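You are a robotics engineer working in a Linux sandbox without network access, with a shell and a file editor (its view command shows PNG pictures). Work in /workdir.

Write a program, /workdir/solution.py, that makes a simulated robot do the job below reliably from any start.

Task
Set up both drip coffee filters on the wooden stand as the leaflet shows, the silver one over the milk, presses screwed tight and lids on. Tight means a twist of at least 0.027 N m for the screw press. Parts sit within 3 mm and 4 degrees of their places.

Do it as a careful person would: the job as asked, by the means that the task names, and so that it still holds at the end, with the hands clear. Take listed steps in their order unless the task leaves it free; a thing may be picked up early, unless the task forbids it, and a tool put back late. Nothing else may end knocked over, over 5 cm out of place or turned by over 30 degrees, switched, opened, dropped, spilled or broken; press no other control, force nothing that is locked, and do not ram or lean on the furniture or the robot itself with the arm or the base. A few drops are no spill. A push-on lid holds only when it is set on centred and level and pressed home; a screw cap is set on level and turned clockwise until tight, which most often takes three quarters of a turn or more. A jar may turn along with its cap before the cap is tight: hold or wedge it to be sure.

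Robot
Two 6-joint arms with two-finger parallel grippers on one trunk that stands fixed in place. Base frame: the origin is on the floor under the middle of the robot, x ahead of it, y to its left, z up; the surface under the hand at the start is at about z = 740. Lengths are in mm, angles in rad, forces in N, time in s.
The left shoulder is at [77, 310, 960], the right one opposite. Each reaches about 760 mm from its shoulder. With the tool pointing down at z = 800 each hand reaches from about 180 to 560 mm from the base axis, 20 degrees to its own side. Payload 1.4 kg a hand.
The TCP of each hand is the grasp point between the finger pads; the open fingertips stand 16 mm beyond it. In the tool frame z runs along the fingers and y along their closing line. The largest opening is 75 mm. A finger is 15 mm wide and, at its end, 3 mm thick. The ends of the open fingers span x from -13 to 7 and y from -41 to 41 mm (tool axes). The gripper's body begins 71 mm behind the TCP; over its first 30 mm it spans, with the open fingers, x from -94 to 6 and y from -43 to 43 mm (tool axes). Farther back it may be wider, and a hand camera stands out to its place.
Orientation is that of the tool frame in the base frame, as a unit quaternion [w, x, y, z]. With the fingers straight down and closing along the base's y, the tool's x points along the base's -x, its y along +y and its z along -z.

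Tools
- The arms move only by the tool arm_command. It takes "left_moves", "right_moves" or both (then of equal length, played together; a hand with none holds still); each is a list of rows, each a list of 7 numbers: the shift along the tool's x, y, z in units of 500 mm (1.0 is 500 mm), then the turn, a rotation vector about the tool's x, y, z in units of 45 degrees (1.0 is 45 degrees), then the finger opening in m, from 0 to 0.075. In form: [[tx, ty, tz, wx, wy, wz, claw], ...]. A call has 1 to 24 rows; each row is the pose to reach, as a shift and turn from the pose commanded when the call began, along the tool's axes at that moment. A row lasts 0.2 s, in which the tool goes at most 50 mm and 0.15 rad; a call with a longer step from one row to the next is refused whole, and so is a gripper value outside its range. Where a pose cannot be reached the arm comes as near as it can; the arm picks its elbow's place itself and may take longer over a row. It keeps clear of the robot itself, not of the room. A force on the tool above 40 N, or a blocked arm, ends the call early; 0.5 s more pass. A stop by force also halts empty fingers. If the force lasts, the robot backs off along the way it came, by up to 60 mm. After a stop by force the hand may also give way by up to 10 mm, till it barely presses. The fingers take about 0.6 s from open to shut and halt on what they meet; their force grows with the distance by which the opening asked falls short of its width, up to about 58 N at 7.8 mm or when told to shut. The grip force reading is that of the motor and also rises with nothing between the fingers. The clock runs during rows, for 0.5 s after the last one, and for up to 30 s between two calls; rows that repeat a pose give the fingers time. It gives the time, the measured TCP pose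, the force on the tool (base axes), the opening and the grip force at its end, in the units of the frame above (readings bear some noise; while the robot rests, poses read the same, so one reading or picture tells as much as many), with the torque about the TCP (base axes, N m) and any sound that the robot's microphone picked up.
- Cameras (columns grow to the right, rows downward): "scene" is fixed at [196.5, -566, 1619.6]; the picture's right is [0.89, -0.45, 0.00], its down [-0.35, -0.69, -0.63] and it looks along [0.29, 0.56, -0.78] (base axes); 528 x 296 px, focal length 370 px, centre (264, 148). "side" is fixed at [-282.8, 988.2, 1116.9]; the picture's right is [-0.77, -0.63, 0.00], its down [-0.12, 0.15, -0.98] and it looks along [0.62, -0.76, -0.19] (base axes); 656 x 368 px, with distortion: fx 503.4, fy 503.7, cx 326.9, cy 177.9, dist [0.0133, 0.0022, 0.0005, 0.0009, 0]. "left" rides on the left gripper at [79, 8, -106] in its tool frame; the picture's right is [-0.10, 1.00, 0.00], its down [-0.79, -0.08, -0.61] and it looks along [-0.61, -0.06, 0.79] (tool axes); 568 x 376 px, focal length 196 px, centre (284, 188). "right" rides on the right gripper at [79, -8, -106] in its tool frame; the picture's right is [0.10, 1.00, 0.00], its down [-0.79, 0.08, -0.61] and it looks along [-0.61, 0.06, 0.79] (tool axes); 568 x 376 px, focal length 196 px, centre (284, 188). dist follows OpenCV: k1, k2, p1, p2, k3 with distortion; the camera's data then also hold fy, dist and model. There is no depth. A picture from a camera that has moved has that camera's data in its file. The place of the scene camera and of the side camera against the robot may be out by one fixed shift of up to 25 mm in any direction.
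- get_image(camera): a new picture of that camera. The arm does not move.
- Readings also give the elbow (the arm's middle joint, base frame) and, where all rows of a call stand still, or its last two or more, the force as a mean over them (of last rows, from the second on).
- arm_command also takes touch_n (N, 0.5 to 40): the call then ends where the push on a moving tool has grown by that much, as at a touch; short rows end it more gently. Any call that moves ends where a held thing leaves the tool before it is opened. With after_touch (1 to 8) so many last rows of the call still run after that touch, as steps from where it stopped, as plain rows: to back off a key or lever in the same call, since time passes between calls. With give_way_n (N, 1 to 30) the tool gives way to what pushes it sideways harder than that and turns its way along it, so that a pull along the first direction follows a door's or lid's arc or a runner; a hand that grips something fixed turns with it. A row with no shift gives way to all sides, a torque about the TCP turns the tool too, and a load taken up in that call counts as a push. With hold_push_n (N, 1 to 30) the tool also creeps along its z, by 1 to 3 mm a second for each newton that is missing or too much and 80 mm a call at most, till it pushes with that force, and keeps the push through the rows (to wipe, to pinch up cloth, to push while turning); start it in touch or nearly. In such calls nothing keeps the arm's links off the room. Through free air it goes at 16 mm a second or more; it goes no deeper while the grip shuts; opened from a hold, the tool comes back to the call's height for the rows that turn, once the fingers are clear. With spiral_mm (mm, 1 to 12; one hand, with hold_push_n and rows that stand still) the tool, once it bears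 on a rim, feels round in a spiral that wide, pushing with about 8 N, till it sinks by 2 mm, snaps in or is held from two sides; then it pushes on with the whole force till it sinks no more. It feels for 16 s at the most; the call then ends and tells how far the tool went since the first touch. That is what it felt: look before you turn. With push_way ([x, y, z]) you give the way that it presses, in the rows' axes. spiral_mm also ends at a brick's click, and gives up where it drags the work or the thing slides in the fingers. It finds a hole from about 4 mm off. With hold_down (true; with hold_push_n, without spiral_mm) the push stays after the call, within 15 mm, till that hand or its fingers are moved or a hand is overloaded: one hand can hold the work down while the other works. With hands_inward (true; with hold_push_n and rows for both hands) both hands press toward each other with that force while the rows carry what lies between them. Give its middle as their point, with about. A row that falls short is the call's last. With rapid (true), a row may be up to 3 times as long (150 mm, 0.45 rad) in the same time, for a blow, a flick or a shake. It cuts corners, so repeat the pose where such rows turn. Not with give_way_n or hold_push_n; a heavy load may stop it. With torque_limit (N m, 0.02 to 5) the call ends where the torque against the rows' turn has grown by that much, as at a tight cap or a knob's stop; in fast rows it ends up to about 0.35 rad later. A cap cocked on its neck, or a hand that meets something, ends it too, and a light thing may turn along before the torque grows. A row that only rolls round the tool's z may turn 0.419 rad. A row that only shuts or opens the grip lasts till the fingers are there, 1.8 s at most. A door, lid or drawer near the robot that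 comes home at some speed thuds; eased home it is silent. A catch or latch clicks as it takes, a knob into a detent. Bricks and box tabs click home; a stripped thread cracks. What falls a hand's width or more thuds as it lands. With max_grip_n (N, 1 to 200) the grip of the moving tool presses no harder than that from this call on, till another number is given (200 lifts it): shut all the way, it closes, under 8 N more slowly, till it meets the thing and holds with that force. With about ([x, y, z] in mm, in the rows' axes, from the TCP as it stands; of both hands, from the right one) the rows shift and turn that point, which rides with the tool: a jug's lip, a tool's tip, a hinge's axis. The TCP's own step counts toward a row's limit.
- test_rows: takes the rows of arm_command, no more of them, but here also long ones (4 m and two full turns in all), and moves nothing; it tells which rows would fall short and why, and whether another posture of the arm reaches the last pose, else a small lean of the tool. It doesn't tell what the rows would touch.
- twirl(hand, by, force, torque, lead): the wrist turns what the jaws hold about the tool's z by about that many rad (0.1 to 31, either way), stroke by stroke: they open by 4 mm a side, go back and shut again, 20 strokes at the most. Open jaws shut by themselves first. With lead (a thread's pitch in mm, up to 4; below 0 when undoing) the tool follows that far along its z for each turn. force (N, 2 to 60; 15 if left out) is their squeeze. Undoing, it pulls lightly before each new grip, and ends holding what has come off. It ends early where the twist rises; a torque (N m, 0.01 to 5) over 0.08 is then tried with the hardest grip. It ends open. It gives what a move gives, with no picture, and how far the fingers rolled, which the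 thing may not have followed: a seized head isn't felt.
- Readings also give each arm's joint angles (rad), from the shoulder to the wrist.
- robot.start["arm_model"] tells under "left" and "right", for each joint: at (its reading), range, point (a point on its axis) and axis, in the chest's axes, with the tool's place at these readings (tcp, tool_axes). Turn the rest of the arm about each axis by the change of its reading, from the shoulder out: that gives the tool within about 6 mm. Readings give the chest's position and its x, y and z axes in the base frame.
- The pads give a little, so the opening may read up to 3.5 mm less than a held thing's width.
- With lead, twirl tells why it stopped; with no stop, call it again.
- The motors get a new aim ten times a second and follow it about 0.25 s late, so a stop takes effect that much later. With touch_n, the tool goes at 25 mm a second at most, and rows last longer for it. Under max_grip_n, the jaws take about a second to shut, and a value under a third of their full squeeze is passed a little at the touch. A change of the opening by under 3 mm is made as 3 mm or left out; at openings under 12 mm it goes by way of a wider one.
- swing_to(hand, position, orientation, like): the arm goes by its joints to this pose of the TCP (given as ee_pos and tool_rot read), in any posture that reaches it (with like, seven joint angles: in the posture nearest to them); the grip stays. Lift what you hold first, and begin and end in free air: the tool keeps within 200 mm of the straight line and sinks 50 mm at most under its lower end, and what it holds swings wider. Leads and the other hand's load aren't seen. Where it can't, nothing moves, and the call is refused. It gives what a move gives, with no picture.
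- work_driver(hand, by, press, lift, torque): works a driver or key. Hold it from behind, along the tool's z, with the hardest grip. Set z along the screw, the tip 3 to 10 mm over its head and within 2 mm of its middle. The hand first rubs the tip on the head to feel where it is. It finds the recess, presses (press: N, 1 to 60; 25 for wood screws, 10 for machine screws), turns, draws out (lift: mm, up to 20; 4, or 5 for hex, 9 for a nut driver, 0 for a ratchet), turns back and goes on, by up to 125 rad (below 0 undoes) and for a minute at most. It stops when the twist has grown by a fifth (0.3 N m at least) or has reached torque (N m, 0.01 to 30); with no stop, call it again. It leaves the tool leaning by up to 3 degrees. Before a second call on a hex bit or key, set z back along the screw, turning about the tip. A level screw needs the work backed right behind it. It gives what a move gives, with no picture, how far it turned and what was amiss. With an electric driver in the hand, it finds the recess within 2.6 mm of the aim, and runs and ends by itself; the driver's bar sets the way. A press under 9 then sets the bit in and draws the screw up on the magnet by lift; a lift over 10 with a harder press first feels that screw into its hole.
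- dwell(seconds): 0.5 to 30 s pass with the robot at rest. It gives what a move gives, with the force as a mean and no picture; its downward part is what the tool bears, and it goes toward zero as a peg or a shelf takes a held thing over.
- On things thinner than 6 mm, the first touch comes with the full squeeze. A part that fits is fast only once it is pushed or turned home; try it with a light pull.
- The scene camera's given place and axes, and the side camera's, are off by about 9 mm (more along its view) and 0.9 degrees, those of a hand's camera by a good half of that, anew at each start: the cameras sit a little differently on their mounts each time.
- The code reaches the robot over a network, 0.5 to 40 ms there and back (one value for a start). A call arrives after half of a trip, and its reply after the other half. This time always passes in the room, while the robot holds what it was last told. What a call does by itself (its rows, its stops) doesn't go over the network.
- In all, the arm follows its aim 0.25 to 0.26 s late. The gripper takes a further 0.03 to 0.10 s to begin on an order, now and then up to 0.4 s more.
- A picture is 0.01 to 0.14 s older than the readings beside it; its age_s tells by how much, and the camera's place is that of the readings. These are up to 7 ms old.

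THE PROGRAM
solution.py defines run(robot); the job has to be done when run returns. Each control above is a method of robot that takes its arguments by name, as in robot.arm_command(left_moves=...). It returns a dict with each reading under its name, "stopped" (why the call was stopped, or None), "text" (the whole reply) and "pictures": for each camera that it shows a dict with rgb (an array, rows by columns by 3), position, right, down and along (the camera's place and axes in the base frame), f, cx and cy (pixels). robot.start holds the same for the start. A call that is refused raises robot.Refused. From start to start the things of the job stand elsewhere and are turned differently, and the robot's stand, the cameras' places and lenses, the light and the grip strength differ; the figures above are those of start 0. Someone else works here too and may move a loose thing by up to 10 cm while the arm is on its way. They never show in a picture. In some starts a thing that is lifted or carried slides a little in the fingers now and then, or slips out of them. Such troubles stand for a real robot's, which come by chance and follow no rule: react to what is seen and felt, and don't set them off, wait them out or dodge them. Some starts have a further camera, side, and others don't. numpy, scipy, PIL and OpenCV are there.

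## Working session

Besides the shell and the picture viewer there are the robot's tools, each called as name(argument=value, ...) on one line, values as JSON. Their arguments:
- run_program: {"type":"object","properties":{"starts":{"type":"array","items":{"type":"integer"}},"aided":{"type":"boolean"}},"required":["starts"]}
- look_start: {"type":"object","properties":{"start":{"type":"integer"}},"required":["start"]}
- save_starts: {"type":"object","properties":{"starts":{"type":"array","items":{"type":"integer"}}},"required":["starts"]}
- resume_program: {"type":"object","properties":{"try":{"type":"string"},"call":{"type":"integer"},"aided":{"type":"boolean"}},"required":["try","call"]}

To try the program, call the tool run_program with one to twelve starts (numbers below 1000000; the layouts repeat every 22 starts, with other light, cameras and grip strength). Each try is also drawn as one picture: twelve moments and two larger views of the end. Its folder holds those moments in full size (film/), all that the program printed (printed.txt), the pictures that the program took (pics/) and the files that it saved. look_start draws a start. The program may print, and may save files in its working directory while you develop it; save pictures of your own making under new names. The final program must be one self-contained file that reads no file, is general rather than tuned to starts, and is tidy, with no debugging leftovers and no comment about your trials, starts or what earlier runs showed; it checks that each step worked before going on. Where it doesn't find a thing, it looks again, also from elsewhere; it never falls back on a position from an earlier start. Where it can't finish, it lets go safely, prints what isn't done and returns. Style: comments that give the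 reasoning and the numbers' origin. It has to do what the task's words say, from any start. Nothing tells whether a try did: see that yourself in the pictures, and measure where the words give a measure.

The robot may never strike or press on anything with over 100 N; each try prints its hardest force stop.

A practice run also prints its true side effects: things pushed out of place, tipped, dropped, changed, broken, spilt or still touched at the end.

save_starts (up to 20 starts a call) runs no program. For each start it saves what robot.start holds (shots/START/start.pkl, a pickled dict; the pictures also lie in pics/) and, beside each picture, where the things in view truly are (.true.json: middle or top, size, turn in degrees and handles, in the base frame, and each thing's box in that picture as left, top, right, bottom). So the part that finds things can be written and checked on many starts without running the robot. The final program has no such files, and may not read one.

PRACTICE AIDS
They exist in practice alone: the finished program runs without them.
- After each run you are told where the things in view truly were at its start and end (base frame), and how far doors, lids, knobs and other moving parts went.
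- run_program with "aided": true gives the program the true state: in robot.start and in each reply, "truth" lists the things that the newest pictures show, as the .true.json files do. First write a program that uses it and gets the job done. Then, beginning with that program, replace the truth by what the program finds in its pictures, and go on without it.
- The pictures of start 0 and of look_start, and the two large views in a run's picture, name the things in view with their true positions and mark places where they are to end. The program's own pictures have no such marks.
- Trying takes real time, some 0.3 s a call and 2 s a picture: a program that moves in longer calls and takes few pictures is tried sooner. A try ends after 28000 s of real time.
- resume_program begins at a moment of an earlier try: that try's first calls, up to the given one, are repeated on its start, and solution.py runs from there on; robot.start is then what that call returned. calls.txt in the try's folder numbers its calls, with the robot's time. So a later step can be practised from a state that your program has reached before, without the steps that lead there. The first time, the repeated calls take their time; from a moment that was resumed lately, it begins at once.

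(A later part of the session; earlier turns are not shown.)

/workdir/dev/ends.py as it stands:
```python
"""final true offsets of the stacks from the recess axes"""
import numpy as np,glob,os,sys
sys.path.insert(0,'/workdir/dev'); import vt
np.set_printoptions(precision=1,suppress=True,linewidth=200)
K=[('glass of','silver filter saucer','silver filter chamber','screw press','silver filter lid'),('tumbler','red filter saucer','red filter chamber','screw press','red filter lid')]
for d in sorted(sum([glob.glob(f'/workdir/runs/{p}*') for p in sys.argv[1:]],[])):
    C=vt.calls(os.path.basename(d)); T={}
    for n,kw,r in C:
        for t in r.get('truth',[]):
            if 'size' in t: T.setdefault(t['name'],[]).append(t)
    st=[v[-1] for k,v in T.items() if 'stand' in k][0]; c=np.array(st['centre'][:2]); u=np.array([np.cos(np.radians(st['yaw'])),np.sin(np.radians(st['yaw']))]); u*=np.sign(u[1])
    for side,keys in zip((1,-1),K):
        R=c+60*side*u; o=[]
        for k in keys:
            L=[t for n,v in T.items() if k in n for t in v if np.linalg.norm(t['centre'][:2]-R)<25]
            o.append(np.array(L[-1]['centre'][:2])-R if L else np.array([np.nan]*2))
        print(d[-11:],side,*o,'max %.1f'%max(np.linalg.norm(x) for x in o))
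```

```bash
cd /workdir; cat src/c_vision.py src/d_arm.py
```

```text
class Hand:
    """How one arm and its camera truly lie against their readings."""

    def __init__(self, start, name):
        self.name, self.chain = name, Chain(start, name)
        self.side = 1 if name == "left" else -1
        position, tool = self.chain.forward(np.array(start["arm_model"][name]["at"])[JOINTS])[:2]
        eye, look = camera_of(start["pictures"][name])
        self.mount = (eye - position) @ tool, tool.T @ look
        self.mount_shift = np.zeros(3)
        self.error = Unknown([0.006] * 3 + [0.05] * 3 + [15] * 3 + [0.5] * 3 + [0.006] * 3 + [0.015] * 2)
        self.play = np.zeros(6)

    def footing(self):
        turn, shoulder = rot([*self.error.value[15:], 0]), self.chain.points[0]
        return turn, self.error.value[6:9] + shoulder - turn @ shoulder

    def forward(self, q):
        turn, shift = self.footing()
        position, tool, points, axes = self.chain.forward(q + self.error.value[:6])
        return turn @ position + shift, turn @ tool, points @ turn.T + shift, axes @ turn.T

    def inverse(self, position, tool, **limits):
        turn, shift = self.footing()
        return self.chain.inverse((position - shift) @ turn, turn.T @ tool, **limits) - self.error.value[:6]

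    def camera(self, position, tool):
        value = self.error.value
        return position + tool @ (self.mount[0] + self.mount_shift + value[9:12]), tool @ rot(value[12:15]) @ self.mount[1]


def camera_of(picture):
    axes = np.array([picture["right"], picture["down"], picture["along"]], float)
    return np.array(picture["position"], float), nearest_rotation(axes.T)


def sample(image, pixels):
    flat = (pixels.reshape(-1, 2) - 0.5).astype(np.float32)
    # remap takes at most 32767 rows or columns.
    padded = np.vstack([flat, np.zeros((256 - len(flat) % 256, 2), np.float32)]).reshape(-1, 256, 2)
    values = cv2.remap(image, padded, None, cv2.INTER_LINEAR, borderMode=cv2.BORDER_REPLICATE)
    return values.reshape(padded.shape[0] * 256, -1)[:len(flat)].reshape(pixels.shape[:-1] + (values[0, 0].size,))


class View:
    def __init__(self, hand, picture, opening):
        self.hand, self.opening = hand, opening
        self.focal, self.centre = picture["f"], np.array([picture["cx"], picture["cy"]])
        self.image = cv2.GaussianBlur(picture["rgb"].astype(np.float32), (0, 0), 0.6)
        eye, look = camera_of(picture)
        tool = look @ hand.mount[1].T
        self.q = hand.chain.inverse(eye - tool @ hand.mount[0], tool) + hand.play
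        self.error = Unknown([0.003, 0.002, 0.002, 0.003, 0.003, 0.003])
        self.others = []
        self.update()
        self.mask_hand()

    def update(self):
        self.position, self.tool, points, axes = self.hand.forward(self.q + self.error.value)
        self.eye, self.look = self.hand.camera(self.position, self.tool)
        self.joint_twists = turns(points, axes)
        self.hand_twists = np.vstack([self.joint_twists, slides(np.eye(3)), slides(self.tool.T),
                                      turns(self.eye, self.tool.T), turns(points[0], np.eye(3)[:2])])

    def mask_hand(self):
        self.free, self.field = np.ones(self.image.shape[:2], np.uint8), None
        for hull in (PALM_HULL, on_finger(FINGER_HULL, 1, self.opening), on_finger(FINGER_HULL, -1, self.opening)):
            pixels = self.project(self.position + hull @ self.tool.T)[0]
            cv2.fillConvexPoly(self.free, cv2.convexHull(pixels.astype(np.int32)), 0)
        self.free = cv2.erode(self.free, np.ones((7, 7), np.uint8), borderValue=0)

    def project(self, points):
        local = (points - self.eye) @ self.look
        depth = np.maximum(local[..., 2], 1)
        return local[..., :2] / depth[..., None] * self.focal + self.centre, depth

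    def ground(self, pixels, height):
        rays = np.hstack([(pixels - self.centre) / self.focal, np.ones((len(pixels), 1))]) @ self.look.T
        return self.eye + rays * ((height - self.eye[2]) / np.minimum(rays[:, 2], -1e-6))[:, None]

    def shows(self, pixels):
        index = np.clip(pixels, 0, np.array(self.free.shape[::-1]) - 1).astype(int)
        return self.free[index[..., 1], index[..., 0]] > 0

    def colours(self, points):
        pixels = self.project(points)[0]
        return sample(self.image, pixels), self.shows(pixels)

    def normals(self, points, tangents):
        pixels, depth = self.project(points)
        along = unit(self.project(points + 0.1 * tangents)[0] - pixels)
        return pixels, along[..., ::-1] * [1, -1], depth

    def find_edges(self, pixels, normals, reach):
        steps = np.arange(-reach - 1, reach + 1.1, 0.5)
        lines = pixels[:, None] + normals[:, None] * steps[:, None]
        profile = sum(sample(self.image, lines + normals[:, None, ::-1] * [k, -k]) for k in (-1, 0, 1)) / 3
        slope = norm(profile[:, 2:] - profile[:, :-2])
        before, here, after, steps = slope[:, :-2], slope[:, 1:-1], slope[:, 2:], steps[2:-2]
        merit = ((here > before) & (here >= after)) * np.sqrt(here) * np.exp(-(steps / reach) ** 2)
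        best = np.arange(len(pixels)), merit.argmax(1)
        bend = np.minimum(before[best] - 2 * here[best] + after[best], -1e-6)
        offset = steps[best[1]] + 0.25 * (before[best] - after[best]) / bend
        strength = np.where(merit[best] > 0, here[best], 0)
        return pixels + normals * np.where(strength > 0, offset, 0)[:, None], strength ** 2 / (strength ** 2 + 8 ** 2)

    def directions(self, blur, others):
        """The direction of the edge near each pixel as a doubled angle, scaled by how sure it is, and the mask."""
        if self.field is None:
            across, down = (cv2.Sobel(self.image, cv2.CV_32F, *way, scale=1 / 8) for way in ((1, 0), (0, 1)))
            xx, yy, xy = (across * across).sum(2), (down * down).sum(2), (across * down).sum(2)
            sure = self.free / (xx + yy + 6 ** 2)
            self.field = np.dstack([(yy - xx) * sure, -2 * xy * sure, self.free])
        field = self.field.copy()
        for other in others:
            pixels, depth = self.project(other.edges(self.eye, 8)[0])
            if depth.min() > 20:
                hull = cv2.convexHull(pixels.astype(np.int32))
                cv2.fillConvexPoly(field, hull, 0)
                cv2.polylines(field, [hull], True, 0, 3)
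        return cv2.GaussianBlur(field, (0, 0), blur)

    def misfit(self, points, targets, normals):
        pixels, depth = self.project(points)
        inward = -((pixels - self.centre) * normals).sum(1, keepdims=True)
        pull = np.hstack([normals * self.focal, inward]) @ self.look.T / depth[:, None]
        return ((pixels - targets) * normals).sum(1), np.hstack([pull, np.cross(points, pull)])


def visible(view, thing, others):
    """The points of the thing's edges that the view can show, in the thing's own axes, their pixels and normals."""
    points, tangents = thing.edges(view.eye, 3.5 * norm(view.eye - thing.position) / view.focal)
    pixels, normals, _ = view.normals(points, tangents)
    keep = view.shows(pixels)
    for other in [*others, *view.others]:
        if keep.any() and other.may_hide(view.eye, thing):
            keep &= ~other.hides(view.eye, points)
    return (points[keep] - thing.position) @ thing.turn, pixels[keep], normals[keep]


def match(view, thing, others, reach):
    local, pixels, normals = visible(view, thing, others)
    targets, weights = view.find_edges(pixels, normals, reach)
    return local, targets, normals, weights


def adjust(matches, owners, scales):
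    """Gauss-Newton steps on the owners' errors. An edge that misses by over scale pixels counts less and less."""
    unknowns = [owner.error for owner in owners]
    ends = np.cumsum([len(unknown.value) for unknown in unknowns])
    where = {owner: np.arange(end - len(owner.error.value), end) for owner, end in zip(owners, ends)}
    stiffness = 1 / np.maximum(np.concatenate([unknown.spread for unknown in unknowns]), 1e-5) ** 2
    for scale in scales:
        normal = np.diag(stiffness)
        gradient = stiffness * np.concatenate([unknown.value for unknown in unknowns])
        for view, thing, local, targets, normals, weights in matches:
            miss, wrench = view.misfit(thing.position + local @ thing.turn.T, targets, normals)
            weights = weights / (1 + (miss / scale) ** 2) / (2 * min(scale, 1)) ** 2
            moves = {thing: thing.twists(), view: -view.joint_twists, view.hand: -view.hand_twists}
            index = np.concatenate([where[owner] for owner in moves if owner in where])
            jacobian = wrench @ np.vstack([moves[owner] for owner in moves if owner in where]).T
            normal[np.ix_(index, index)] += (jacobian.T * weights) @ jacobian
            gradient[index] += jacobian.T @ (weights * miss)
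        step = np.linalg.solve(normal, -gradient)
        for owner in owners:
            owner.error.value += step[where[owner]]
        for view in {found[0] for found in matches}:
            view.update()


def fit(views, things, reaches, others=(), also=(), still=False):
    """Draw the things' edges onto the pictures' edges, looking fewer pixels aside each round."""
    for reach in reaches:
        matches = [(view, thing, *match(view, thing, [*things, *others], reach)) for view in views for thing in things]
        matches = [found for found in matches if len(found[2])]
        adjust(matches, [*things, *also], [0.2 + reach / 6] * (0 if still else 3))
    for thing in things:
        thing.agreement, thing.points_seen = 0.0, sum(len(found[2]) for found in matches if found[1] is thing)
    for view, thing, local, targets, normals, weights in matches:
        miss = view.misfit(thing.position + local @ thing.turn.T, targets, normals)[0]
        thing.agreement += (weights * np.exp(-miss ** 2 / 2)).sum() / thing.points_seen


def alike(seen, normals):
    """1 where a sure edge of the picture runs square to these normals, -1 where it runs along them."""
    return seen[..., 0] * (normals[:, 1] ** 2 - normals[:, 0] ** 2) - 2 * seen[..., 1] * normals.prod(1)


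def register(view, things, others, owners, span=14):
    """Slide the things' whole outline over the picture to where it fits best, and let the owners' errors follow.

    A rim has look-alikes a few pixels away, which would catch a search that begins edge by edge."""
    outlines = [visible(view, thing, [*things, *others]) for thing in things]
    pixels, normals = (np.vstack([found[k] for found in outlines]) for k in (1, 2))
    shifts = grid(*[np.arange(-span, span + 1.0)] * 2)
    seen = sample(view.directions(1.0, ()), pixels + shifts[:, None])
    # Points that crowd share their weight, or else a rim seen edge-on would cling to any straight line behind it.
    weights = 1 / np.exp(-(norm(pixels[:, None] - pixels) / 4) ** 2).sum(1)
    scores = alike(seen, normals) @ weights
    shift = shifts[(scores - 0.05 * weights.sum() * (norm(shifts) / 10) ** 2).argmax()]
    adjust([(view, thing, local, pixels + shift, normals, np.ones(len(local)))
            for thing, (local, pixels, normals) in zip(things, outlines)], owners, (30, 30))


def likeness(views, shape, positions, axes, blur, others=()):
    """For each of many poses, how well the pictures' edges run along the shape's: about 0 by chance, 1 at best."""
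    total = np.zeros((2, len(positions), len(outline(shape, 100, 10))))
    for view in views:
        frames, distances = toward(view.eye, positions, axes)
        field, size = view.directions(blur, others), norm(view.eye - positions.mean(0)) / view.focal
        pieces = outline(shape, max(np.median(distances), 50), max(4 * size, 5))
        local = np.vstack(pieces).astype(np.float32)
        means = np.repeat(np.diag([1 / len(piece) for piece in pieces]), [len(piece) for piece in pieces], 0)
        frames, origins = (frames.transpose(0, 2, 1) @ view.look).astype(np.float32), (positions - view.eye) @ view.look
        for first in range(0, len(positions), 1000):
            some = slice(first, first + 1000)
            points = local[:, :3] @ frames[some] + origins[some, None].astype(np.float32)
            tangents = local[:, 3:] @ frames[some]
            flat = points[..., :2] / np.maximum(points[..., 2:], 1)
            along = (tangents[..., :2] - flat * tangents[..., 2:]).view(np.complex64)[..., 0]
            seen = sample(field, flat * np.float32(view.focal) + view.centre.astype(np.float32))
            doubled = along * along / (abs(along) ** 2 + 1e-9)
            total[:, some] += np.array([seen[..., 0] * doubled.real + seen[..., 1] * doubled.imag, seen[..., 2]]) @ means
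    # Each rim and wall counts alike, and by the root of its score, so that one long straight edge can't carry a shape.
    weights = total[1] + 0.1 * len(views)
    scores = np.maximum(total[0] / weights, 0)
    weights *= np.sqrt([len(piece) for piece in pieces])
    return (np.sqrt(scores) * weights).sum(1) / weights.sum(1)


def fit_camera_mount(views):
    """Shift the camera on its mount till the fingers' outline lies where these pictures, all with one opening, have it."""
    hand = views[0].hand
    # The fingers are dark in every picture, the background in few.
    merged = copy.copy(views[0])
    merged.image = np.sort([view.image.max(2) for view in views], 0)[-2]
    edges = finger_edges(merged.opening)
    points, tangents = merged.position + edges[:, :3] @ merged.tool.T, edges[:, 3:] @ merged.tool.T

    def outline_from(shift):
        return merged.normals(points - merged.tool @ shift, tangents)[:2]

    def contrast(shift):
        pixels, normals = outline_from(shift)
        return abs(sample(merged.image, pixels + 2 * normals) - sample(merged.image, pixels - 2 * normals)).sum()

    shift = np.array(max(itertools.product(np.arange(-18, 19, 3.0), repeat=3), key=contrast))
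    for reach in (5, 3, 2, 2):
        pixels, normals = outline_from(shift)
        targets, weights = merged.find_edges(pixels, normals, reach)
        miss, wrench = merged.misfit(points - merged.tool @ shift, targets, normals)
        weights = np.sqrt(weights / (1 + (miss / (reach / 4)) ** 2))
        shift += np.linalg.lstsq(wrench[:, :3] @ merged.tool * weights[:, None], miss * weights, rcond=None)[0]
    hand.mount_shift = shift
    for view in views:
        view.update()
        view.mask_hand()


class Trouble(Exception):
    """A step went wrong in a way that a fresh look and another go may mend."""


class Stopped(Trouble):
    """The robot ended a move early."""


OPEN = 75.0
ELBOW = np.array([0.33, 2.72])
INWARD = 1.17
STIFFNESS = np.array([80, 80, 80, 10, 10, 10]) * 1000.0
FRICTION = np.array([3.6, 4.5, 5.5, 4.6, 5.0, 5.0]) / 1000
PLAY = np.array([2.2, 0, 0, 0.4, 0.7, 0.4]) / 1000
FRICTION_PER_REACH = np.array([0, 0.018, 0, 0, 0, 0]) / 1000


def between(start, end, shares):
    turn = rotvec(end[1] @ start[1].T)
    return [(start[0] + (end[0] - start[0]) * share, rot(turn * share) @ start[1]) for share in shares]


def gap(start, end):
    """The way between two poses in mm, with a turn counted at the 300 mm from the fingertips to the wrist."""
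    return max(norm(end[0] - start[0]), 300 * norm(rotvec(end[1] @ start[1].T)))


def eased(count):
    share = np.arange(1, count + 1) / count
    return share / 2 + (1 - np.cos(np.pi * share)) / 4


class Arm(Hand):
    def __init__(self, robot, name):
        super().__init__(robot.start, name)
        self.robot, self.reading = robot, robot.start
        self.command = self.q
        self.rest = np.array([270.0, 450 * self.side, 960]), facing(0, 10)
        self.opening = OPEN
        self.lift = 0.0
        self.droop = np.zeros(6)
        self.trim = np.zeros(6)
        self.held = self.hold = self.grasp = None

    def read(self, key):
        return np.array(self.reading[f"{self.name}_{key}"])

    @property
    def motors(self):
        return self.read("joint angles")[JOINTS]

    @property
    def q(self):
        return self.motors + self.play

    @property
    def pose(self):
        return self.forward(self.q + self.trim)[:2]

    @property
    def parked(self):
        return norm(self.pose[0] - self.rest[0]) < 40

    def bearing(self, point):
        x, y, _ = point - self.chain.points[0]
        return np.degrees(np.arctan2(y, x))

    def reaches(self, pose, margin=0.06):
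        q = self.inverse(*pose)
        inside = (q > self.chain.low + margin).all() and (q < self.chain.high - margin).all()
        return inside and ELBOW[0] + 2 * margin < q[2] < ELBOW[1] - margin and q[0] < INWARD - margin

    def joints_for(self, pose):
        """The readings at which the hand comes nearest to this pose."""
        q = np.clip(self.inverse(*pose, bend=ELBOW), self.chain.low + 0.01, self.chain.high - 0.01)
        if gap(self.forward(q), pose) > 50:
            raise Trouble(f"the {self.name} arm can't reach {pose[0].round()}")
        return q - self.trim

    def send(self, commands, turned_at=None, **limits):
        links = self.q if turned_at is None else turned_at
        for first in range(0, len(commands), 24):
            origin, axes = self.chain.forward(self.command)[:2]
            poses = [self.chain.forward(q)[:2] for q in commands[first:first + 24]]
            rows = [[*((p - origin) @ axes / 500).tolist(), *(rotvec(axes.T @ r) / (np.pi / 4)).tolist(),
                     self.opening / 1000] for p, r in poses]
            self.reading = self.robot.arm_command(**{self.name + "_moves": rows}, **limits)
            self.command = commands[first:first + 24][-1]
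            self.play = np.clip(links - self.motors, -PLAY, PLAY)
            # The motors trail their command by 0.1 rad at the most, unless the robot has cut a row short.
            if self.reading["stopped"] or abs(self.command - self.motors).max() > 0.14:
                self.command, self.lift = self.motors, 0.0
                raise Stopped(f"the {self.name} arm was stopped: {self.reading['stopped'] or 'it fell short'}")

    def start_afresh(self):
        """Rows count from the robot's last command, which a stop leaves unknown. A swing on the spot sets it anew."""
        command = self.motors
        self.reading = self.robot.swing_to(hand=self.name, position=self.read("ee_pos").tolist(),
                                           orientation=self.read("tool_rot").tolist(),
                                           like=self.read("joint angles").tolist())
        self.command, self.droop = command, np.zeros(6)

    def balance(self, q, lift):
        """The command that holds these joint angles while the hand bears this many N, and the friction about it."""
        position, _, points, axes = self.forward(q)
        torque = np.cross(axes, position - points)[:, 2] * lift
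        return q + self.droop + torque / STIFFNESS, FRICTION + FRICTION_PER_REACH * norm((points[3] - points[0])[:2])

    def follow(self, poses, lift=None, free=True, **limits):
        lifts = np.linspace(self.lift, self.lift if lift is None else lift, len(poses) + 1)[1:]
        commands, last, way, run = [self.command], self.q, np.zeros(6), np.zeros(6)
        for pose, self.lift in zip(poses, lifts):
            q = self.joints_for(pose)
            moves = abs(q - last) > 0.0009
            run = np.where(moves & (np.sign(q - last) != way), 0, run) + moves * abs(q - last)
            way, last = np.where(moves, np.sign(q - last), way), np.where(moves, q, last)
            centre, friction = self.balance(q, self.lift)
            command = centre + np.where(way, way * (friction + PLAY), -self.play)
            rows = int(gap(self.chain.forward(commands[-1]), self.chain.forward(command)) / 42) + 1
            commands += list(np.linspace(commands[-1], command, rows + 1)[1:])
        self.send(commands[1:] + commands[-1:], last - way * run, **limits)
        if free:
            self.droop += (q - self.q) * np.interp(run, [0.003, 0.005, 0.2], [0, 0.25, 0.5])

    def move(self, *stops, speed=30.0, **how):
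        poses = [self.pose]
        for stop in stops:
            rows = gap(poses[-1], stop) / speed
            poses += between(poses[-1], stop, eased(int(rows + 2.5)))
        self.follow(poses[1:], **how)

    def nudge(self, point, way):
        """Shift this point of the hand by a small level way with the wrist alone, whose steps are the finest."""
        q = self.q + self.trim
        points, axes = self.forward(q)[2:]
        step = np.zeros(6)
        step[3:5] = np.linalg.solve(np.cross(axes, point - points)[3:5, :2].T, way[:2])
        self.follow([self.forward(q + step * share)[:2] for share in (0.6, 1)], free=False)

    def grip(self, opening, **limits):
        self.send([self.balance(self.motors, self.lift)[0]])
        self.opening = opening
        self.send([self.command], **limits)

    def grips(self, shape):
        return abs(self.read("grip_width") - shape.grip_width) < 3.5

    def look(self):
        picture = self.robot.get_image(camera=self.name)["pictures"][self.name]
        return View(self, picture, float(self.read("grip_width")))
```

```bash
cd /workdir; cat src/e_finding.py src/f_planning.py; cat dev/t30.py dev/hook.py dev/e2.py dev/lg.sh
```

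```text
def brown_patch(view):
    """The ground points of the largest patch of the stand's brown in the middle of the table."""
    red, green, blue = cv2.blur(view.image, (3, 3)).transpose(2, 0, 1) + 1
    brown = (red > 1.24 * green) & (red < 2.2 * green) & (green < 1.65 * blue) & (red > 50) & (view.free > 0)
    brown = cv2.morphologyEx(brown.astype(np.uint8), cv2.MORPH_OPEN, np.ones((5, 5), np.uint8))
    patches = [view.ground(contour[:, 0] + 0.5, (TABLE + STAND_TOP) / 2)[:, :2].astype(np.float32)
               for contour in cv2.findContours(brown, cv2.RETR_EXTERNAL, cv2.CHAIN_APPROX_NONE)[0]]
    patches = [patch for patch in patches if norm(patch - [500, 0]).max() < 380]
    return max(patches, key=cv2.contourArea, default=None)


def sight_stand(view):
    """The stand as this one view alone has it, or None."""
    patch = brown_patch(view)
    if patch is None:
        return None
    centre, sides, angle = cv2.minAreaRect(patch)
    if not (190 < max(sides) < 310 and 100 < min(sides) < 190):
        return None
    stand = Stand(centre, np.radians(angle + 90 * (sides[1] > sides[0])))
    stand.loosen([20, 20, 20, 0.06, 0.06, 0.1])
    fit([view], [stand], (10, 8, 5, 3, 2))
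    return stand if stand.agreement > 0.6 else None


def calibrate(views, hands):
    """Find the stand, and with it, as a target of known size, the errors of these hands."""
    sightings = [(view, stand) for view in views for stand in [sight_stand(view)] if stand]
    if len(sightings) < 2 or any(sum(view.hand is hand for view, _ in sightings) < 2 for hand in hands):
        return None
    heading = sightings[0][1].turn[:, 0]
    stand = Stand(np.median([seen.position[:2] for _, seen in sightings], 0), np.arctan2(heading[1], heading[0]))
    stand.loosen([50, 50, 0, 0, 0, 0.3])
    matches = []
    for view, seen in sightings:
        local, *found = match(view, seen, [], 2)
        matches.append((view, stand, local if seen.turn[:, 0] @ heading > 0 else local * [-1, -1, 1], *found))
    adjust(matches, [stand, *hands, *dict(sightings)], (30, 30, 10, 3, 1, 1))
    for view in views:
        view.update()
    fit(views, [stand], (6, 4, 2), also=[*hands, *views])
    return stand


LEANS = np.array([UP] + [rot(UP * way) @ rot([0.28, 0, 0]) @ UP for way in np.radians(np.arange(0, 360, 30))])
LYING = arc(1, 0, 0, 2 * np.pi, 36)[:, :3]


def settle_on(views, part, positions, axes, others):
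    """Move the part to the likeliest of these poses and refine that. Gives how sure that find is, 0 to 1."""
    best = likeness(views, part.shape, positions, axes, 1.2, others).argmax()
    part.put(positions[best], leaning(axes[best]), [5, 5, 3, 0.1, 0.1, 0])
    fit(views, [part], (4, 2), others)
    return part.agreement * likeness(views, part.shape, part.position[None], part.axis[None], 0.7, others)[0]


def candidates(views, shape, stand, known, clutter, lying):
    """The likeliest places for this shape on the views' side of the table: upright or leaning off a board, or lying."""
    hand, step = views[0].hand, 7 if lying else 4
    places = grid(np.arange(220, 740, step), hand.side * np.arange(-40, 560, step), [BOARD - 2])
    places = places[norm((places - hand.chain.points[0])[:, :2]) < REACH]
    places[stand.distance(places) < 0, 2] = STAND_TOP
    for thing in known + clutter:
        places = places[thing.distance(places + 10 * UP) > 0]
    scores = np.max([likeness(views, shape, shape.foot(places, axis), np.tile(axis, (len(places), 1)), step / 3, known)
                     for axis in (LYING[::2] if lying else [UP])], 0)
    for _ in range(16 if lying else 5):
        place = places[scores.argmax()]
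        scores[norm(places - place) < 30] = -1
        part = Part("", shape)
        sureness = settle_on(views, part, *poses_round(shape, place, LYING if lying else LEANS), known)
        if norm((part.middle - hand.chain.points[0])[:2]) < REACH and all(
                thing.distance(part.position + part.axis * 10) > 0 for thing in known + clutter):
            yield sureness, part, 0.0 if lying else silverness(views, part)


def poses_round(shape, place, axes):
    """The feet and axes of a part that has one of these axes and its middle near this place."""
    near = place + grid(*[np.linspace(-1, 1, 9) * (6 + shape.height / 8)] * 2, [0])
    near, axes = np.tile(near, (len(axes), 1)), np.repeat(axes, len(near), 0)
    return shape.foot(near, axes), axes


REACH = 690.0


def silverness(views, part):
    """Above 0 for what belongs to the silver filter. The presses are alike, so the left one does."""
    if part.shape is PRESS:
        return part.position[1]
    ratios = []
    for view in views:
        frame = toward(view.eye, part.position, part.axis)[0]
        spots = [[6, 0, 22], [25, 0, 14]] if part.shape is GLASS else [[10, y, part.shape.height / 3] for y in (-12, 12)]
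        (first, second), shown = view.colours(part.position + np.array(spots) @ frame.T)
        if shown.all() and part.shape is GLASS:
            # Milk is a lit surface 22 mm up over a shaded wall (1.5 times as bright); an empty glass is nearly even.
            ratios.append(first.sum() / second.sum() / 1.33)
        elif shown.all():
            # Red paint gives 3 times as much red as green, steel about as much.
            ratios.append(1.8 * (first[1] + second[1]) / (first[0] + second[0]))
    return np.median(ratios) - 1 if ratios else 0.0


def openness(views, part):
    """Above 0 if a lying part's mouth is at the end where its axis has it, below 0 if it is at the other."""
    total = 0.0
    for view, end in itertools.product(views, (1, -1)):
        out = end * part.axis
        centre = part.middle + out * part.shape.height / 2
        if part.shape is GLASS:
            # A glass's floor shows as one more rim, 10 mm in from its foot.
            rims = np.vstack([arc(radius, -depth, 0, 2 * np.pi, 24) for radius, depth in grid([24.6, 27], [7, 9, 11, 13])])
            pixels, normals, _ = view.normals(centre + rims[:, :3] @ leaning(out).T, rims[:, 3:] @ leaning(out).T)
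            total -= end * alike(sample(view.directions(0.7, ()), pixels), normals).sum()
        elif unit(view.eye - centre) @ out > 0.25:
            # A chamber's foot is evenly lit to 5 %, the hollow of its mouth varies by 15 to 70 %.
            disc = np.vstack([arc(radius, 0, 0, 2 * np.pi, 12) for radius in (8, 16)])
            colours, shown = view.colours(centre + disc[:, :3] @ leaning(out).T)
            total += end * shown.all() * np.log(np.log(colours.sum(1) + 20).std() / 0.11 + 0.1)
    return total


def find_trug(views):
    """The blue trug as two boxes, its rim and the washing heaped in it, or none."""
    cells = grid(np.arange(250, 850, 4), np.arange(-850, 850, 4), [TRUG_RIM])
    shown, blue = np.zeros((2, len(cells)))
    for view in views:
        colours, seen = view.colours(cells)
        shown += seen
        blue += seen & (colours[:, 2] > 1.25 * colours[:, 0]) & (colours[:, 1] > colours[:, 0])
    points = cells[(shown >= 3) & (blue == shown)]
    if len(points) < 200:
        return []
    centre, sides, angle = cv2.minAreaRect(points[norm(points - np.median(points, 0)) < 260, :2].astype(np.float32))
    # The near walls look blue at rim height too, so that box is only a first guess, to be fitted to the rim's edges.
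    near, trugs = [view for view in views if norm(view.eye[:2] - centre) < 550], []
    for shift in grid([-25, 0, 25], [-25, 0, 25]):
        trugs.append(Trug(centre + shift, np.radians(angle + 90 * (sides[1] > sides[0])), TRUG_HALF, TRUG_RIM))
        trugs[-1].loosen([30, 30, 0, 0, 0, 0.2])
        fit(near, trugs[-1:], (14, 10, 6, 4, 2))
    trug = max(trugs, key=lambda trug: trug.agreement)
    return [Box(trug.position[:2], np.arctan2(*trug.turn[1::-1, 0]), TRUG_HALF + margin, top)
            for margin, top in ((8, TRUG_RIM), (-20, TRUG_RIM + 35))]


TRUG_HALF = np.array([150, 117.5])
TRUG_RIM = 825.0


def find_parts(views, missing, stand, known, clutter, fallen):
    """Search for these parts. What is found is blanked out for the rest. Gives those that weren't found."""
    known, lost = list(known), []
    for shape in (SAUCER, LID, CHAMBER, PRESS, GLASS):
        wanted = [part for part in missing if part.shape is shape]
        if not wanted:
            continue
        pool = [entry for hand in {view.hand for view in views} for lying in {False, fallen and shape.may_lie}
                for entry in candidates([view for view in views if view.hand is hand], shape, stand, known, clutter, lying)]
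        finds = []
        for sureness, seen, silver in sorted(pool, key=lambda entry: -entry[0]):
            if sureness > shape.sure and all(norm(seen.middle - other.middle) > 40 for _, other in finds):
                finds.append((silver, seen))
        note("pool", shape.name, sorted([round(float(e[0]), 2) for e in pool])[::-1][:4], [round(float(f[0]), 2) for f in finds[:2]])
        finds = sorted(finds[:len(wanted)], key=lambda find: -find[0])
        if len(finds) < len(wanted):
            lost += wanted
            continue
        for part, (_, seen) in zip(wanted, finds):
            if seen.lies:
                turned = Part("", shape)
                settle_on(views, turned, *poses_round(shape, seen.middle - UP * shape.radius, [-seen.axis]), known)
                seen = max(seen, turned, key=lambda way: openness(views, way))
            part.put(seen.position, seen.turn, [5, 5, 3, 0.1, 0.1, 0])
            known.append(part)
    return lost


PAD = np.array([2.5, 0.0, 11.0])
CRUISE = BOARD + GLASS.height + 10
CARRY = STAND_TOP + 25
SINK = 5.0
TILTS = range(10, 76, 5)
ALL_TILTS = range(-145, 146, 5)
RIGHTING = -45


def planned_hold(shape, tilt):
    """A hold is the part's foot and its axis in the tool frame. This one has the pads on the axis at grip height."""
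    axis = facing(0, tilt)[2]
    return PAD - axis * shape.grip_height, axis


def upright(axis):
    """A held part's own axes in the tool frame: ahead, along the jaws' closing line, and up its axis."""
    across = unit([0, 1, 0] - axis[1] * axis)
    return np.array([np.cross(across, axis), across, axis]).T


def stance(hold, position, axis, yaw):
    """The tool's pose that has a part held so at this position and along this axis, the hand headed along yaw."""
    tool = leaning(axis) @ rot(UP * np.radians(yaw)) @ upright(hold[1]).T
    return position - tool @ hold[0], tool


def raised(pose, height):
    return pose[0] + UP * height, pose[1]


def backed(pose, distance):
    """Drawn back halfway between straight up and along the fingers, which lifts the low camera as it goes."""
    return pose[0] + unit(UP - pose[1][:, 2]) * distance, pose[1]


def part_balls(shape, hold):
    """A held part as small balls round its foot and round its top."""
    foot, axis = hold
    rings = [arc(shape.radius, 0, 0, 2 * np.pi, 12), arc(shape.walls[-1][0], shape.height, 0, 2 * np.pi, 12)]
    return np.hstack([foot + np.vstack([*rings, np.zeros(6)])[:, :3] @ leaning(axis).T, np.ones((25, 1))])


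def clearances(poses, balls, obstacles, floor=BOARD):
    """For each pose, how near these balls of the hand come to the obstacles and, all but the fingers, to the floor."""
    points = np.array([position + balls[:, :3] @ tool.T for position, tool in poses])
    nearest = np.where(balls[:, 3] > 0, points[..., 2] - floor, np.inf)
    for obstacle in obstacles:
        nearest = np.minimum(nearest, obstacle.distance(points))
    return (nearest - balls[:, 3]).min(1)


def strain(arm, poses, balls, obstacles, floor=BOARD):
    """What speaks against working through these poses: 0 is easy, 10 tight, infinity out of the question."""
    if not all(map(arm.reaches, poses)):
        return np.inf
    room = clearances(poses, balls, obstacles, floor).min()
    if room < 0:
        return np.inf
    return max(16 - room, 0) ** 2 / 10 + 25 * max(1.2 - arm.inverse(*poses[0])[2], 0)


def best_heading(arm, shape, hold, position, axis, obstacles, hover):
    """The strain and the yaw of the easiest way to have the part there, come down to it by hover mm, and draw back."""
    balls, options = hand_balls(shape.opening), []
    for yaw in arm.bearing(position) + np.arange(-180, 180, 10):
        pose = stance(hold, position, axis, yaw)
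        jaws = pose[1][:, 1]
        aside = abs((np.degrees(np.arctan2(-jaws[0], jaws[1])) - arm.bearing(position) + 180) % 360 - 180)
        tilt = np.degrees(np.arccos(-pose[1][2, 2]))
        if abs(jaws[2]) < 0.4 and aside < 125 and tilt < 85:
            poses = [pose, raised(pose, hover), backed(pose, 35), backed(pose, 75)]
            liking = aside / 30 + max(aside - 80, 0) / 4 + abs(tilt - 28) / 15 + max(tilt - 50, 0) / 5 + 3 * abs(jaws[2])
            options.append((strain(arm, poses, balls, obstacles, min(BOARD, position[2])) + liking, yaw))
    return min(options, default=(np.inf, 0.0))


def route(arm, goal, obstacles):
    """The stops of the lowest way to the goal, up, across and down, that keeps 25 mm clear once it is under way."""
    start, balls = arm.pose, hand_balls(max(arm.opening, arm.read("grip_width")))
    if arm.held:
        balls = np.vstack([balls, part_balls(arm.held.shape, arm.hold)])

    def lifted(pose, height):
        """The pose raised to that height, and drawn in toward the shoulder as far as the arm needs for that."""
        inward = unit((arm.chain.points[0] - pose[0]) * [1, 1, 0])
        options = [(pose[0] + UP * (height - pose[0][2]) + inward * way, pose[1]) for way in range(0, 161, 8)]
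        return pose if height <= pose[0][2] else next(filter(arm.reaches, options), options[0])

    def along(stops):
        return [start] + [pose for a, b in zip(stops, stops[1:])
                          for pose in between(a, b, np.linspace(0, 1, int(gap(a, b) / 15) + 2)[1:])]

    def reachable(poses):
        return all(arm.reaches(pose, margin=0.02) or gap(start, pose) < 20 for pose in poses)

    lowest = (CARRY if arm.held else CRUISE) - min((balls[:, :3] @ tool[2] - balls[:, 3]).min() for _, tool in (start, goal))
    options = []
    for height in np.arange(lowest, 1081, 10):
        ends = [lifted(start, height), lifted(goal, height)]
        stops = [start, *ends, goal]
        if reachable(ends) and not reachable(along(ends)[1:]):
            # Where the straight line runs into a joint's end, go across by the joints.
            stops[1:3] = [arm.forward(q)[:2] for q in np.linspace(*(arm.inverse(*end) for end in ends), 6)]
        poses = along(stops)
        if reachable(poses[1:]):
            room, points = clearances(poses, balls, obstacles, TABLE), np.array([pose[0] for pose in poses])
            wanted = np.minimum(room[0] + 0.4 * norm(points - start[0]), room[-1] + 0.4 * norm(points - goal[0]))
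            shortfall = (np.minimum(wanted, 25) - room).max()
            options.append((shortfall + (height - lowest) / 30, [b for a, b in zip(stops, stops[1:]) if gap(a, b) > 1]))
            if shortfall <= 1:
                break
    if not options:
        raise Trouble(f"the {arm.name} arm has no way to {goal[0].round()}")
    note("route", round(min(option[0] for option in options)), len(options))
    return min(options, key=lambda option: option[0])[1] or [goal]


def about(pose, point, angle):
    """The pose swung by this many degrees round the vertical through the point."""
    turn = rot(UP * np.radians(angle))
    return point + turn @ (pose[0] - point), turn @ pose[1]


def swung(start, end):
    """The degrees round the vertical from one pose to the other."""
    return np.degrees(rotvec(end[1] @ start[1].T)[2])


def widest_stroke(arm, tilt, position, obstacles):
    """The degrees through which the hand can turn a press at this position in one go, and the yaw to begin at."""
    yaws = arm.bearing(position) + np.arange(90, -91, -5)
    poses = [stance(planned_hold(PRESS, tilt), position, UP, yaw) for yaw in yaws]
    rooms = clearances([raised(pose, -SINK) for pose in poses], hand_balls(PRESS.opening), obstacles)
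    best, run = (0, 0.0), []
    for yaw, pose, room in zip(yaws, poses, rooms):
        fits = room > 10 and arm.reaches(pose) and arm.reaches(backed(pose, 45)) and arm.inverse(*pose)[2] > 0.65
        run = run + [yaw] if fits else []
        best = max(best, (run[0] - yaw, run[0])) if run else best
    return best
"""dry planning on true layouts (nominal arms): plan of each step, stroke width"""
import sys,pickle; sys.path.insert(0,'/workdir/dev')
import replay,numpy as np,glob,json
from truth import truth
m=replay.load(hooks=('hook.py',)); m._dump=lambda *a:None; m.note=lambda *a:None
def build(s):
    class R: start=pickle.load(open(f'/workdir/shots/{s}/start.pkl','rb'))
    J=m.Job(R()); T=truth(s); T=list(T.values()) if isinstance(T,dict) else T
    st=[t for t in T if 'stand' in t['name']][0]; y=np.radians(st['yaw']); y+=np.pi*(np.sin(y)<0)
    J.stand=m.Stand(st['centre'][:2],y)
    for t in T:
        if 'trug' in t['name']: J.clutter=[m.Box(t['centre'][:2],np.radians(t['yaw']),m.TRUG_HALF+a,b) for a,b in ((8,825),(-20,860))]
    for p in J.parts:
        c=[t for t in T if m.KEY[p.shape.name][p.side<0] in t['name'] and (p.shape is not m.PRESS or t['centre'][1]*p.side>0)]
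        if not c: return None
        p.put([*c[0]['centre'][:2],748],np.eye(3),np.zeros(6))
    return J
if __name__=='__main__':
  for s in map(int,sys.argv[1:]):
    J=build(s); o=[]
    if J is None: print(s,'incomplete'); continue
    try:
      while J.to_do():
        p=J.to_do()[0]
        if p.seated:
            opt=[(*m.widest_stroke(a,t,p.position,J.obstacles(p,p.position)),t,a) for a in J.arms for t in range(10,51,5)]
            b=max(opt,key=lambda o:min(o[0],150)/(1+(o[2]/42)**4)); o.append('S%d/%d'%(b[0],b[2])); p.tight=True; continue
        a,t,y,spot=J.plan(p); o.append(p.shape.name[0]+a.name[0]+str(t)+('>' if spot is not None else ''))
        p.put(J.seat(p) if spot is None else spot[0],np.eye(3),np.zeros(6)); p.seated=spot is None
        if len(o)>30: break
    except m.Trouble as e: o.append(str(e))
    print(s,*o,flush=True)


# ---- dev hook
import pickle, time, traceback
np.set_printoptions(precision=1, suppress=True, linewidth=200, legacy='1.25')
class Recorder:
    def __init__(s, robot):
        s._r = robot; s.start = robot.start; s.Refused = robot.Refused; s.f = open('calls.pkl', 'wb'); s.n = 0; s.truth = {}; s.t = 0; s.all = []
        pickle.dump(('start', {}, robot.start), s.f); s.note(robot.start)
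    def note(s, r):
        s.t = r.get('time_s', s.t); s.seen = [t for t in r.get('truth', []) if 'size' in t]
        s.truth.update({(t['name'], 'press' in t['name'] and t['centre'][1] > 0): t for t in s.seen}); s.all = list(s.truth.values())
    def __getattr__(s, name):
        def call(**kw):
            r = getattr(s._r, name)(**kw); s.n += 1
            pickle.dump((name, kw, {k: (v[:1500] if k == 'text' else v) for k, v in r.items()}), s.f); s.f.flush(); s.note(r)
            return r
        return call

LOGF = open('log.txt', 'w'); G = {}; DATA = []
KEY = {'glass': ('glass of', 'tumbler'), 'saucer': ('silver filter saucer', 'red filter saucer'), 'chamber': ('silver filter chamber', 'red filter chamber'), 'press': ('screw press',) * 2, 'lid': ('silver filter lid', 'red filter lid')}
def true_of(part, seen=None):
    seen = G['r'].seen if seen is None else seen
    if isinstance(part, Stand): c = [t for t in seen if 'stand' in t['name']]
    else: c = [t for t in seen if KEY[part.shape.name][part.side < 0] in t['name']]
    t = min(c, key=lambda t: norm(np.array(t['centre']) - part.position), default=None)
    return None if t is None or norm(np.array(t['centre']) - part.position) > 150 else t
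def middle(part): return part.position + part.axis * part.shape.height / 2
def to_true(p): return G['turn'] @ (p - G['mine']) + G['true'] if 'turn' in G else p
def err(part):
    t = true_of(part)
    return '?' if t is None else '%s t%d/%d' % (to_true(middle(part)) - t['centre'], part.lean, t['tilt'])
def note(kind, *a):
    r = G['r']; o = a
    if kind == 'surveyed':
        J = G['job'] = a[0]; t = true_of(J.stand, r.all)
        if t:
            d = (t['yaw'] - np.degrees(np.arctan2(J.stand.turn[1, 0], J.stand.turn[0, 0])) + 90) % 180 - 90
            G.update(turn=rot(UP * np.radians(d)), mine=J.stand.position, true=np.array([*t['centre'][:2], TABLE])); r.seen = r.all
        o = [err(p) for p in J.parts] + [np.degrees(h.error.value[3:6]) for h in J.arms] + [h.mount_shift for h in J.arms] + [(b.position, b.half) for b in J.clutter[:1]]
    if kind == 'sight': o = 'a%.2f' % a[1].agreement, err(a[1]), 'trim', a[0].trim * 1e3
    if kind == 'hold':
        foot, ax = a[0].hold; o = 'a%.2f' % a[1].agreement, 'pad(ahead,side,h)', (PAD - foot) @ stance(a[0].hold, np.zeros(3), UP, 0)[1].T, 'tilt %.1f %.1f' % (np.degrees(np.arctan2(-ax[0], -ax[2])), np.degrees(ax[1])), err(a[1])
    if kind in ('seat', 'seated', 'askew'):
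        arm, part, way, seen = a; J = G['job']; t = true_of(part); u = true_of(part.below or J.stand); Y = rot(UP * np.arctan2(arm.pose[1][0, 1] * -1, arm.pose[1][1, 1]))
        mine = part.position - (part.below.position if part.below else J.stand.recess(part.side)); tw = None
        if t and u:
            c = np.array(u['centre'], float)
            if part.below is None:
                d = rot(UP * np.radians(u['yaw']))[:, 0] * 60; c = min(c + d, c - d, key=lambda p: norm(p[:2] - t['centre'][:2]))
            tw = (np.array(t['centre']) - c) * [1, 1, 0] @ Y + UP * (t['foot_top_z'][0] - J.seat(part)[2])
        o = 'rel', mine * [1, 1, 0] @ Y - UP * way[2], 'true', tw, 't%.1f/%s' % (part.lean, t and t['tilt']), 'a', ' '.join('%.2f' % s.agreement for s in seen), 'trim', arm.trim * 1e3, 'F', arm.read('contact_force')
        DATA.append(dict(kind=kind, n=r.n, shape=part.shape.name, side=part.side, arm=arm.name, mine=mine @ Y, way=way @ Y, true=tw, tilt=np.degrees(np.arccos(-arm.pose[1][2, 2]))))
    if kind in ('press', 'stroke'):
        arm, press = a[:2]; J = G['job']; t = true_of(press); u = true_of(press.below); o = []
        if kind == 'press':
            o = ['a%.2f/%.2f' % (press.agreement, press.below.agreement), 'sunk %.1f' % (J.seat(press)[2] - press.position[2])]
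            if t and u: o += ['true %.0f' % (u['centre'][2] + 11.5 - t['centre'][2]), 'rel', (t['yaw'] - u['yaw']) % 360, 'ch', u['yaw'], u['centre'], u['tilt']]
        else: o = [a[2], 'Tz', arm.read('wrist_torque')[2], 'F', arm.read('contact_force'), 'w', arm.read('grip_width')]
    if kind == 'centre':
        arm, press, off, across = a; J = G['job']; t = true_of(press); u = true_of(J.stand, r.all); tw = None; ch = true_of(press.below)
        if t:
            c = np.array(u['centre'], float); d = rot(UP * np.radians(u['yaw']))[:, 0] * 60; tw = (t['centre'] - min(c + d, c - d, key=lambda p: norm(p[:2] - t['centre'][:2])))[:2], t['centre'][2], t['tilt'], ch and (np.subtract(ch['centre'], t['centre'])[:2], ch['tilt'])
        o = off[:2], 'across %.1f true %.1f' % (off @ across, tw[0] @ across[:2] if tw else np.nan), tw
    print('%d %.0fs %s' % (r.n, r.t, kind), *o, file=LOGF, flush=True)
def begin(robot):
    G['r'] = robot = Recorder(robot); return robot
def finish():
    pickle.dump(DATA, open('data.pkl', 'wb'))
SNAP = open('snaps.pkl', 'wb')
def dump_state(J):
    th = lambda t: dict(position=t.position, turn=t.turn, **{k: getattr(t, k) for k in ('seated', 'tight', 'may_be_seated', 'half', 'top') if hasattr(t, k)})
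    return dict(stand=th(J.stand), parts=[th(p) for p in J.parts], clutter=[th(c) for c in J.clutter], gauge={k: G[k] for k in ('turn', 'mine', 'true') if k in G},
                arms=[dict(value=a.error.value.copy(), held=a.held and J.parts.index(a.held), **{k: copy.deepcopy(getattr(a, k)) for k in ('mount_shift', 'play', 'trim', 'hold', 'grasp', 'droop', 'opening')}) for a in J.arms])
def snapped(name):
    old = getattr(Job, name)
    def new(J, arm, *a, **k):
        if name != 'sight' or not a[1]:
            _dump((name, G['r'].n + 1, J.arms.index(arm), J.parts.index(a[0]) if a else None, dump_state(J)), SNAP); SNAP.flush()
        return old(J, arm, *a, **k)
    setattr(Job, name, new)
_dump = pickle.dump
for _n in ('sight', 'sight_seat', 'sits_right', 'sight_press'): snapped(_n)
_run=run
def run(robot):
    robot=begin(robot); t0=time.process_time()
    try: _run(robot)
    except Exception as e:
        note('FAIL',traceback.format_exc()); print(repr(e))
    note('END cpu',round(time.process_time()-t0)); finish()
#!/bin/bash
# lg.sh run_start from [to]  : compact log
awk -v a=${2:-0} -v b=${3:-9999} '$1+0>=a && $1+0<=b' /workdir/runs/$1/log.txt | grep -v " route [01] \| width \| pool " | sed -e 's/ trim \[[^]]*\]//' -e 's/pad(ahead,side,h) //' -e 's/\[ */[/g; s/ *\]/]/g; s/  */ /g' -e "s/filter's //g" | cut -c1-${W:-130}
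```

```bash
cd /workdir; ls runs | tail -12; ls shots; W=200 dev/lg.sh 031_start65 0 | head -40; cat runs/031_start65/printed.txt | head -20; python3 dev/ends.py 031
```

```text
029_start7
030_start0
031_start60
031_start61
031_start62
031_start63
031_start64
031_start65
031_start66
031_start67
031_start68
031_start69
0
1
10
11
12
13
14
15
16
17
18
19
2
20
21
22
23
24
25
26
27
28
29
3
30
31
32
33
34
35
36
37
38
39
4
5
6
7
8
9
44 59s surveyed [-0.2 0.6 -0.2] t0/0 ? [1.1 -1.8 0.8] t0/0 [-1.6 0.1 1.] t0/0 [-1.1 1.9 0.2] t0/0 [3.2 -2.5 0.2] t0/0 [-0.5 1.5 0.5] t0/0 [1.9 -2.3 0.4] t0/0 [-1.9 0.5 0.8] t0/0 [1.4 -3.1 0.7] t0/0 [4
44 59s plan silver glass [(1.2, 'left', 35), (0.1, 'left', 30), (0.5, 'left', 35)]
44 59s route -19 1
46 80s sight a0.78 [-0.4 0.8 -0.1] t0/0
48 82s sight a0.79 [-0.3 0.7 0.] t0/0
50 84s sight a0.83 [-0.4 0.7 0.3] t0/0
50 84s grasp miss [-0.7 -0.1 0.8]
54 88s hold a0.82 [-0.7 0.2 58.7] tilt 34.8 -0.2 [0.6 -0.4 3.4] t0/1
56 91s hold a0.88 [0.5 0.3 59.9] tilt 35.1 -0.1 [1.2 0.3 3.1] t0/1
56 91s seat rel [0.7 -1. 34.7] true [0.2 -1.3 34.] t0.3/1 a 0.75 F [-1.4 1.1 -1.5]
58 93s hold a0.86 [0.8 0.3 59.7] tilt 34.7 -0.1 [1. 0.3 2.8] t0/1
58 93s seat rel [-0.3 -0.7 14.5] true [-0.3 -0.4 14.] t0.2/1 a 0.75 F [-0.2 -0.1 -2.3]
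60 95s hold a0.66 [0.6 0.4 59.7] tilt 34.9 -0.2 [6.7 -3.6 1.7] t1/1
60 95s seat rel [8.5 -1. -0.6] true [0.6 0. 0.] t1.3/1 a 0.81 F [0.4 0.1 -0.3]
60 95s felt -0.0
64 100s seated rel [-0.2 -0.5 -0.1] true [-0.3 -0.4 0.] t0.3/0 a 0.78 0.76 F [0.3 0.2 -0.3]
64 100s plan red glass [(37.4, 'left', 70), (9.9, 'left', 75), (0.1, 'left', 30)]
64 100s spot 20 None
64 100s spot 20 None
64 100s SETBACK there is no room to set the red glass down
64 100s route -15 1
109 164s stand 0.76
109 164s route -18 1
111 169s seated rel [-0.6 -0.4 0.1] true [-0.3 -0.4 -0.] t0.2/0 a 0.80 0.74 F [-1.5 -0.4 -0.2]
111 169s surveyed [-0.3 0.1 0.] t0/0 ? [1.1 -2. 0.8] t0/0 [-1.7 0.1 1.] t0/0 [-1.3 2. 0.3] t0/0 [3.2 -2.6 0.3] t0/0 [-0.5 1.7 0.5] t0/0 [1.9 -2.5 0.4] t0/0 [-2.1 0.5 0.9] t0/0 [1.3 -3.3 0.6] t0/0 [4.5
111 169s plan red glass [(38.7, 'left', 70), (10.6, 'left', 75), (0.1, 'left', 30)]
111 169s spot 20 None
111 169s spot 20 None
111 169s SETBACK there is no room to set the red glass down
111 169s route -18 1
156 262s stand 0.76
156 262s route -18 1
158 266s seated rel [-0.4 -0.5 -0.] true [-0.3 -0.4 -0.] t0.2/0 a 0.81 0.74 F [-0.6 0.2 0.1]
158 266s surveyed [-0.1 -0. 0.] t0/0 ? [1.1 -1.9 0.8] t0/0 [-1.6 0. 1.] t0/0 [-1.2 1.9 0.3] t0/0 [3. -2.6 0.3] t0/0 [-0.4 1.6 0.4] t0/0 [1.8 -2.4 0.4] t0/0 [-2. 0.5 0.8] t0/0 [1.2 -3.2 0.7] t0/0 [4.5 
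158 266s plan red glass [(38.5, 'left', 70), (10.5, 'left', 75), (0.1, 'left', 30)]
158 266s spot 20 None
158 266s spot 20 None
158 266s SETBACK there is no room to set the red glass down
158 266s route -17 1
203 359s stand 0.77
Setback: there is no room to set the red filter's glass down.
Setback: there is no room to set the red filter's glass down.
Setback: there is no room to set the red filter's glass down.
Setback: there is no room to set the red filter's glass down.
Setback: there is no room to set the red filter's glass down.
Setback: there is no room to set the red filter's glass down.
Setback: there is no room to set the red filter's glass down.
Setback: there is no room to set the red filter's glass down.
Setback: there is no room to set the red filter's glass down.
Setback: there is no room to set the red filter's glass down.
Setback: there is no room to set the red filter's glass down.
Setback: there is no room to set the red filter's glass down.
Setback: there is no room to set the red filter's glass down.
Setback: there is no room to set the red filter's glass down.
Setback: there is no room to set the red filter's glass down.
Not done: the red filter's glass isn't in its place.
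Not done: the silver filter's saucer isn't in its place.
Not done: the red filter's saucer isn't in its place.
Not done: the silver filter's chamber isn't in its place.
Not done: the red filter's chamber isn't in its place.
031_start60 1 [-0.  -1.5] [nan nan] [nan nan] [nan nan] [nan nan] max 1.5
031_start60 -1 [ 1.  -0.5] [ 0.  -1.5] [nan nan] [nan nan] [nan nan] max 1.5
031_start61 1 [-1.   1.5] [0.  0.5] [ 1.  -0.5] [nan nan] [nan nan] max 1.8
031_start61 -1 [-1.   1.5] [-3.   1.5] [-4.   1.5] [-4.   1.5] [nan nan] max 4.3
031_start62 1 [1. 0.] [ 0. -1.] [ 0. -1.] [ 0. -1.] [0. 0.] max 1.0
031_start62 -1 [-1. -0.] [0. 2.] [1. 2.] [1. 2.] [1. 1.] max 2.2
031_start63 1 [ 0.5 -1.4] [ 0.5 -0.4] [ 0.5 -0.4] [ 0.5 -0.4] [ 0.5 -0.4] max 1.5
031_start63 -1 [-1.5  0.4] [-2.5  0.4] [-3.5  0.4] [-3.5  0.4] [-2.5 -0.6] max 3.6
031_start64 1 [-0.1 -0.3] [nan nan] [nan nan] [nan nan] [nan nan] max 0.3
031_start64 -1 [-0.9 -1.7] [ 0.1 -0.7] [nan nan] [nan nan] [nan nan] max 1.9
031_start65 1 [-0.5 -0.2] [nan nan] [nan nan] [nan nan] [nan nan] max 0.5
031_start65 -1 [nan nan] [nan nan] [nan nan] [nan nan] [nan nan] max nan
031_start66 1 [1.3 0.6] [-0.7 -0.4] [ 0.3 -1.4] [ 0.3 -1.4] [ 0.3 -0.4] max 1.4
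031_start66 -1 [-1.3 -0.6] [-0.3 -0.6] [-1.3 -0.6] [-1.3 -0.6] [-1.3 -0.6] max 1.4
031_start67 1 [ 0.6 -0.1] [ 0.6 -0.1] [nan nan] [nan nan] [nan nan] max 0.6
031_start67 -1 [-0.6  0.1] [nan nan] [nan nan] [nan nan] [nan nan] max 0.6
031_start68 1 [-0.9 -0.2] [ 0.1 -1.2] [ 0.1 -1.2] [ 0.1 -1.2] [ 1.1 -2.2] max 2.5
031_start68 -1 [-0.1  0.2] [-0.1  0.2] [0.9 1.2] [0.9 1.2] [-0.1  0.2] max 1.5
031_start69 1 [ 0.5 -0.5] [-0.5  0.5] [-0.5  0.5] [-0.5  0.5] [-0.5  1.5] max 1.6
031_start69 -1 [ 1.5 -1.5] [1.5 0.5] [1.5 1.5] [1.5 1.5] [nan nan] max 2.1
```

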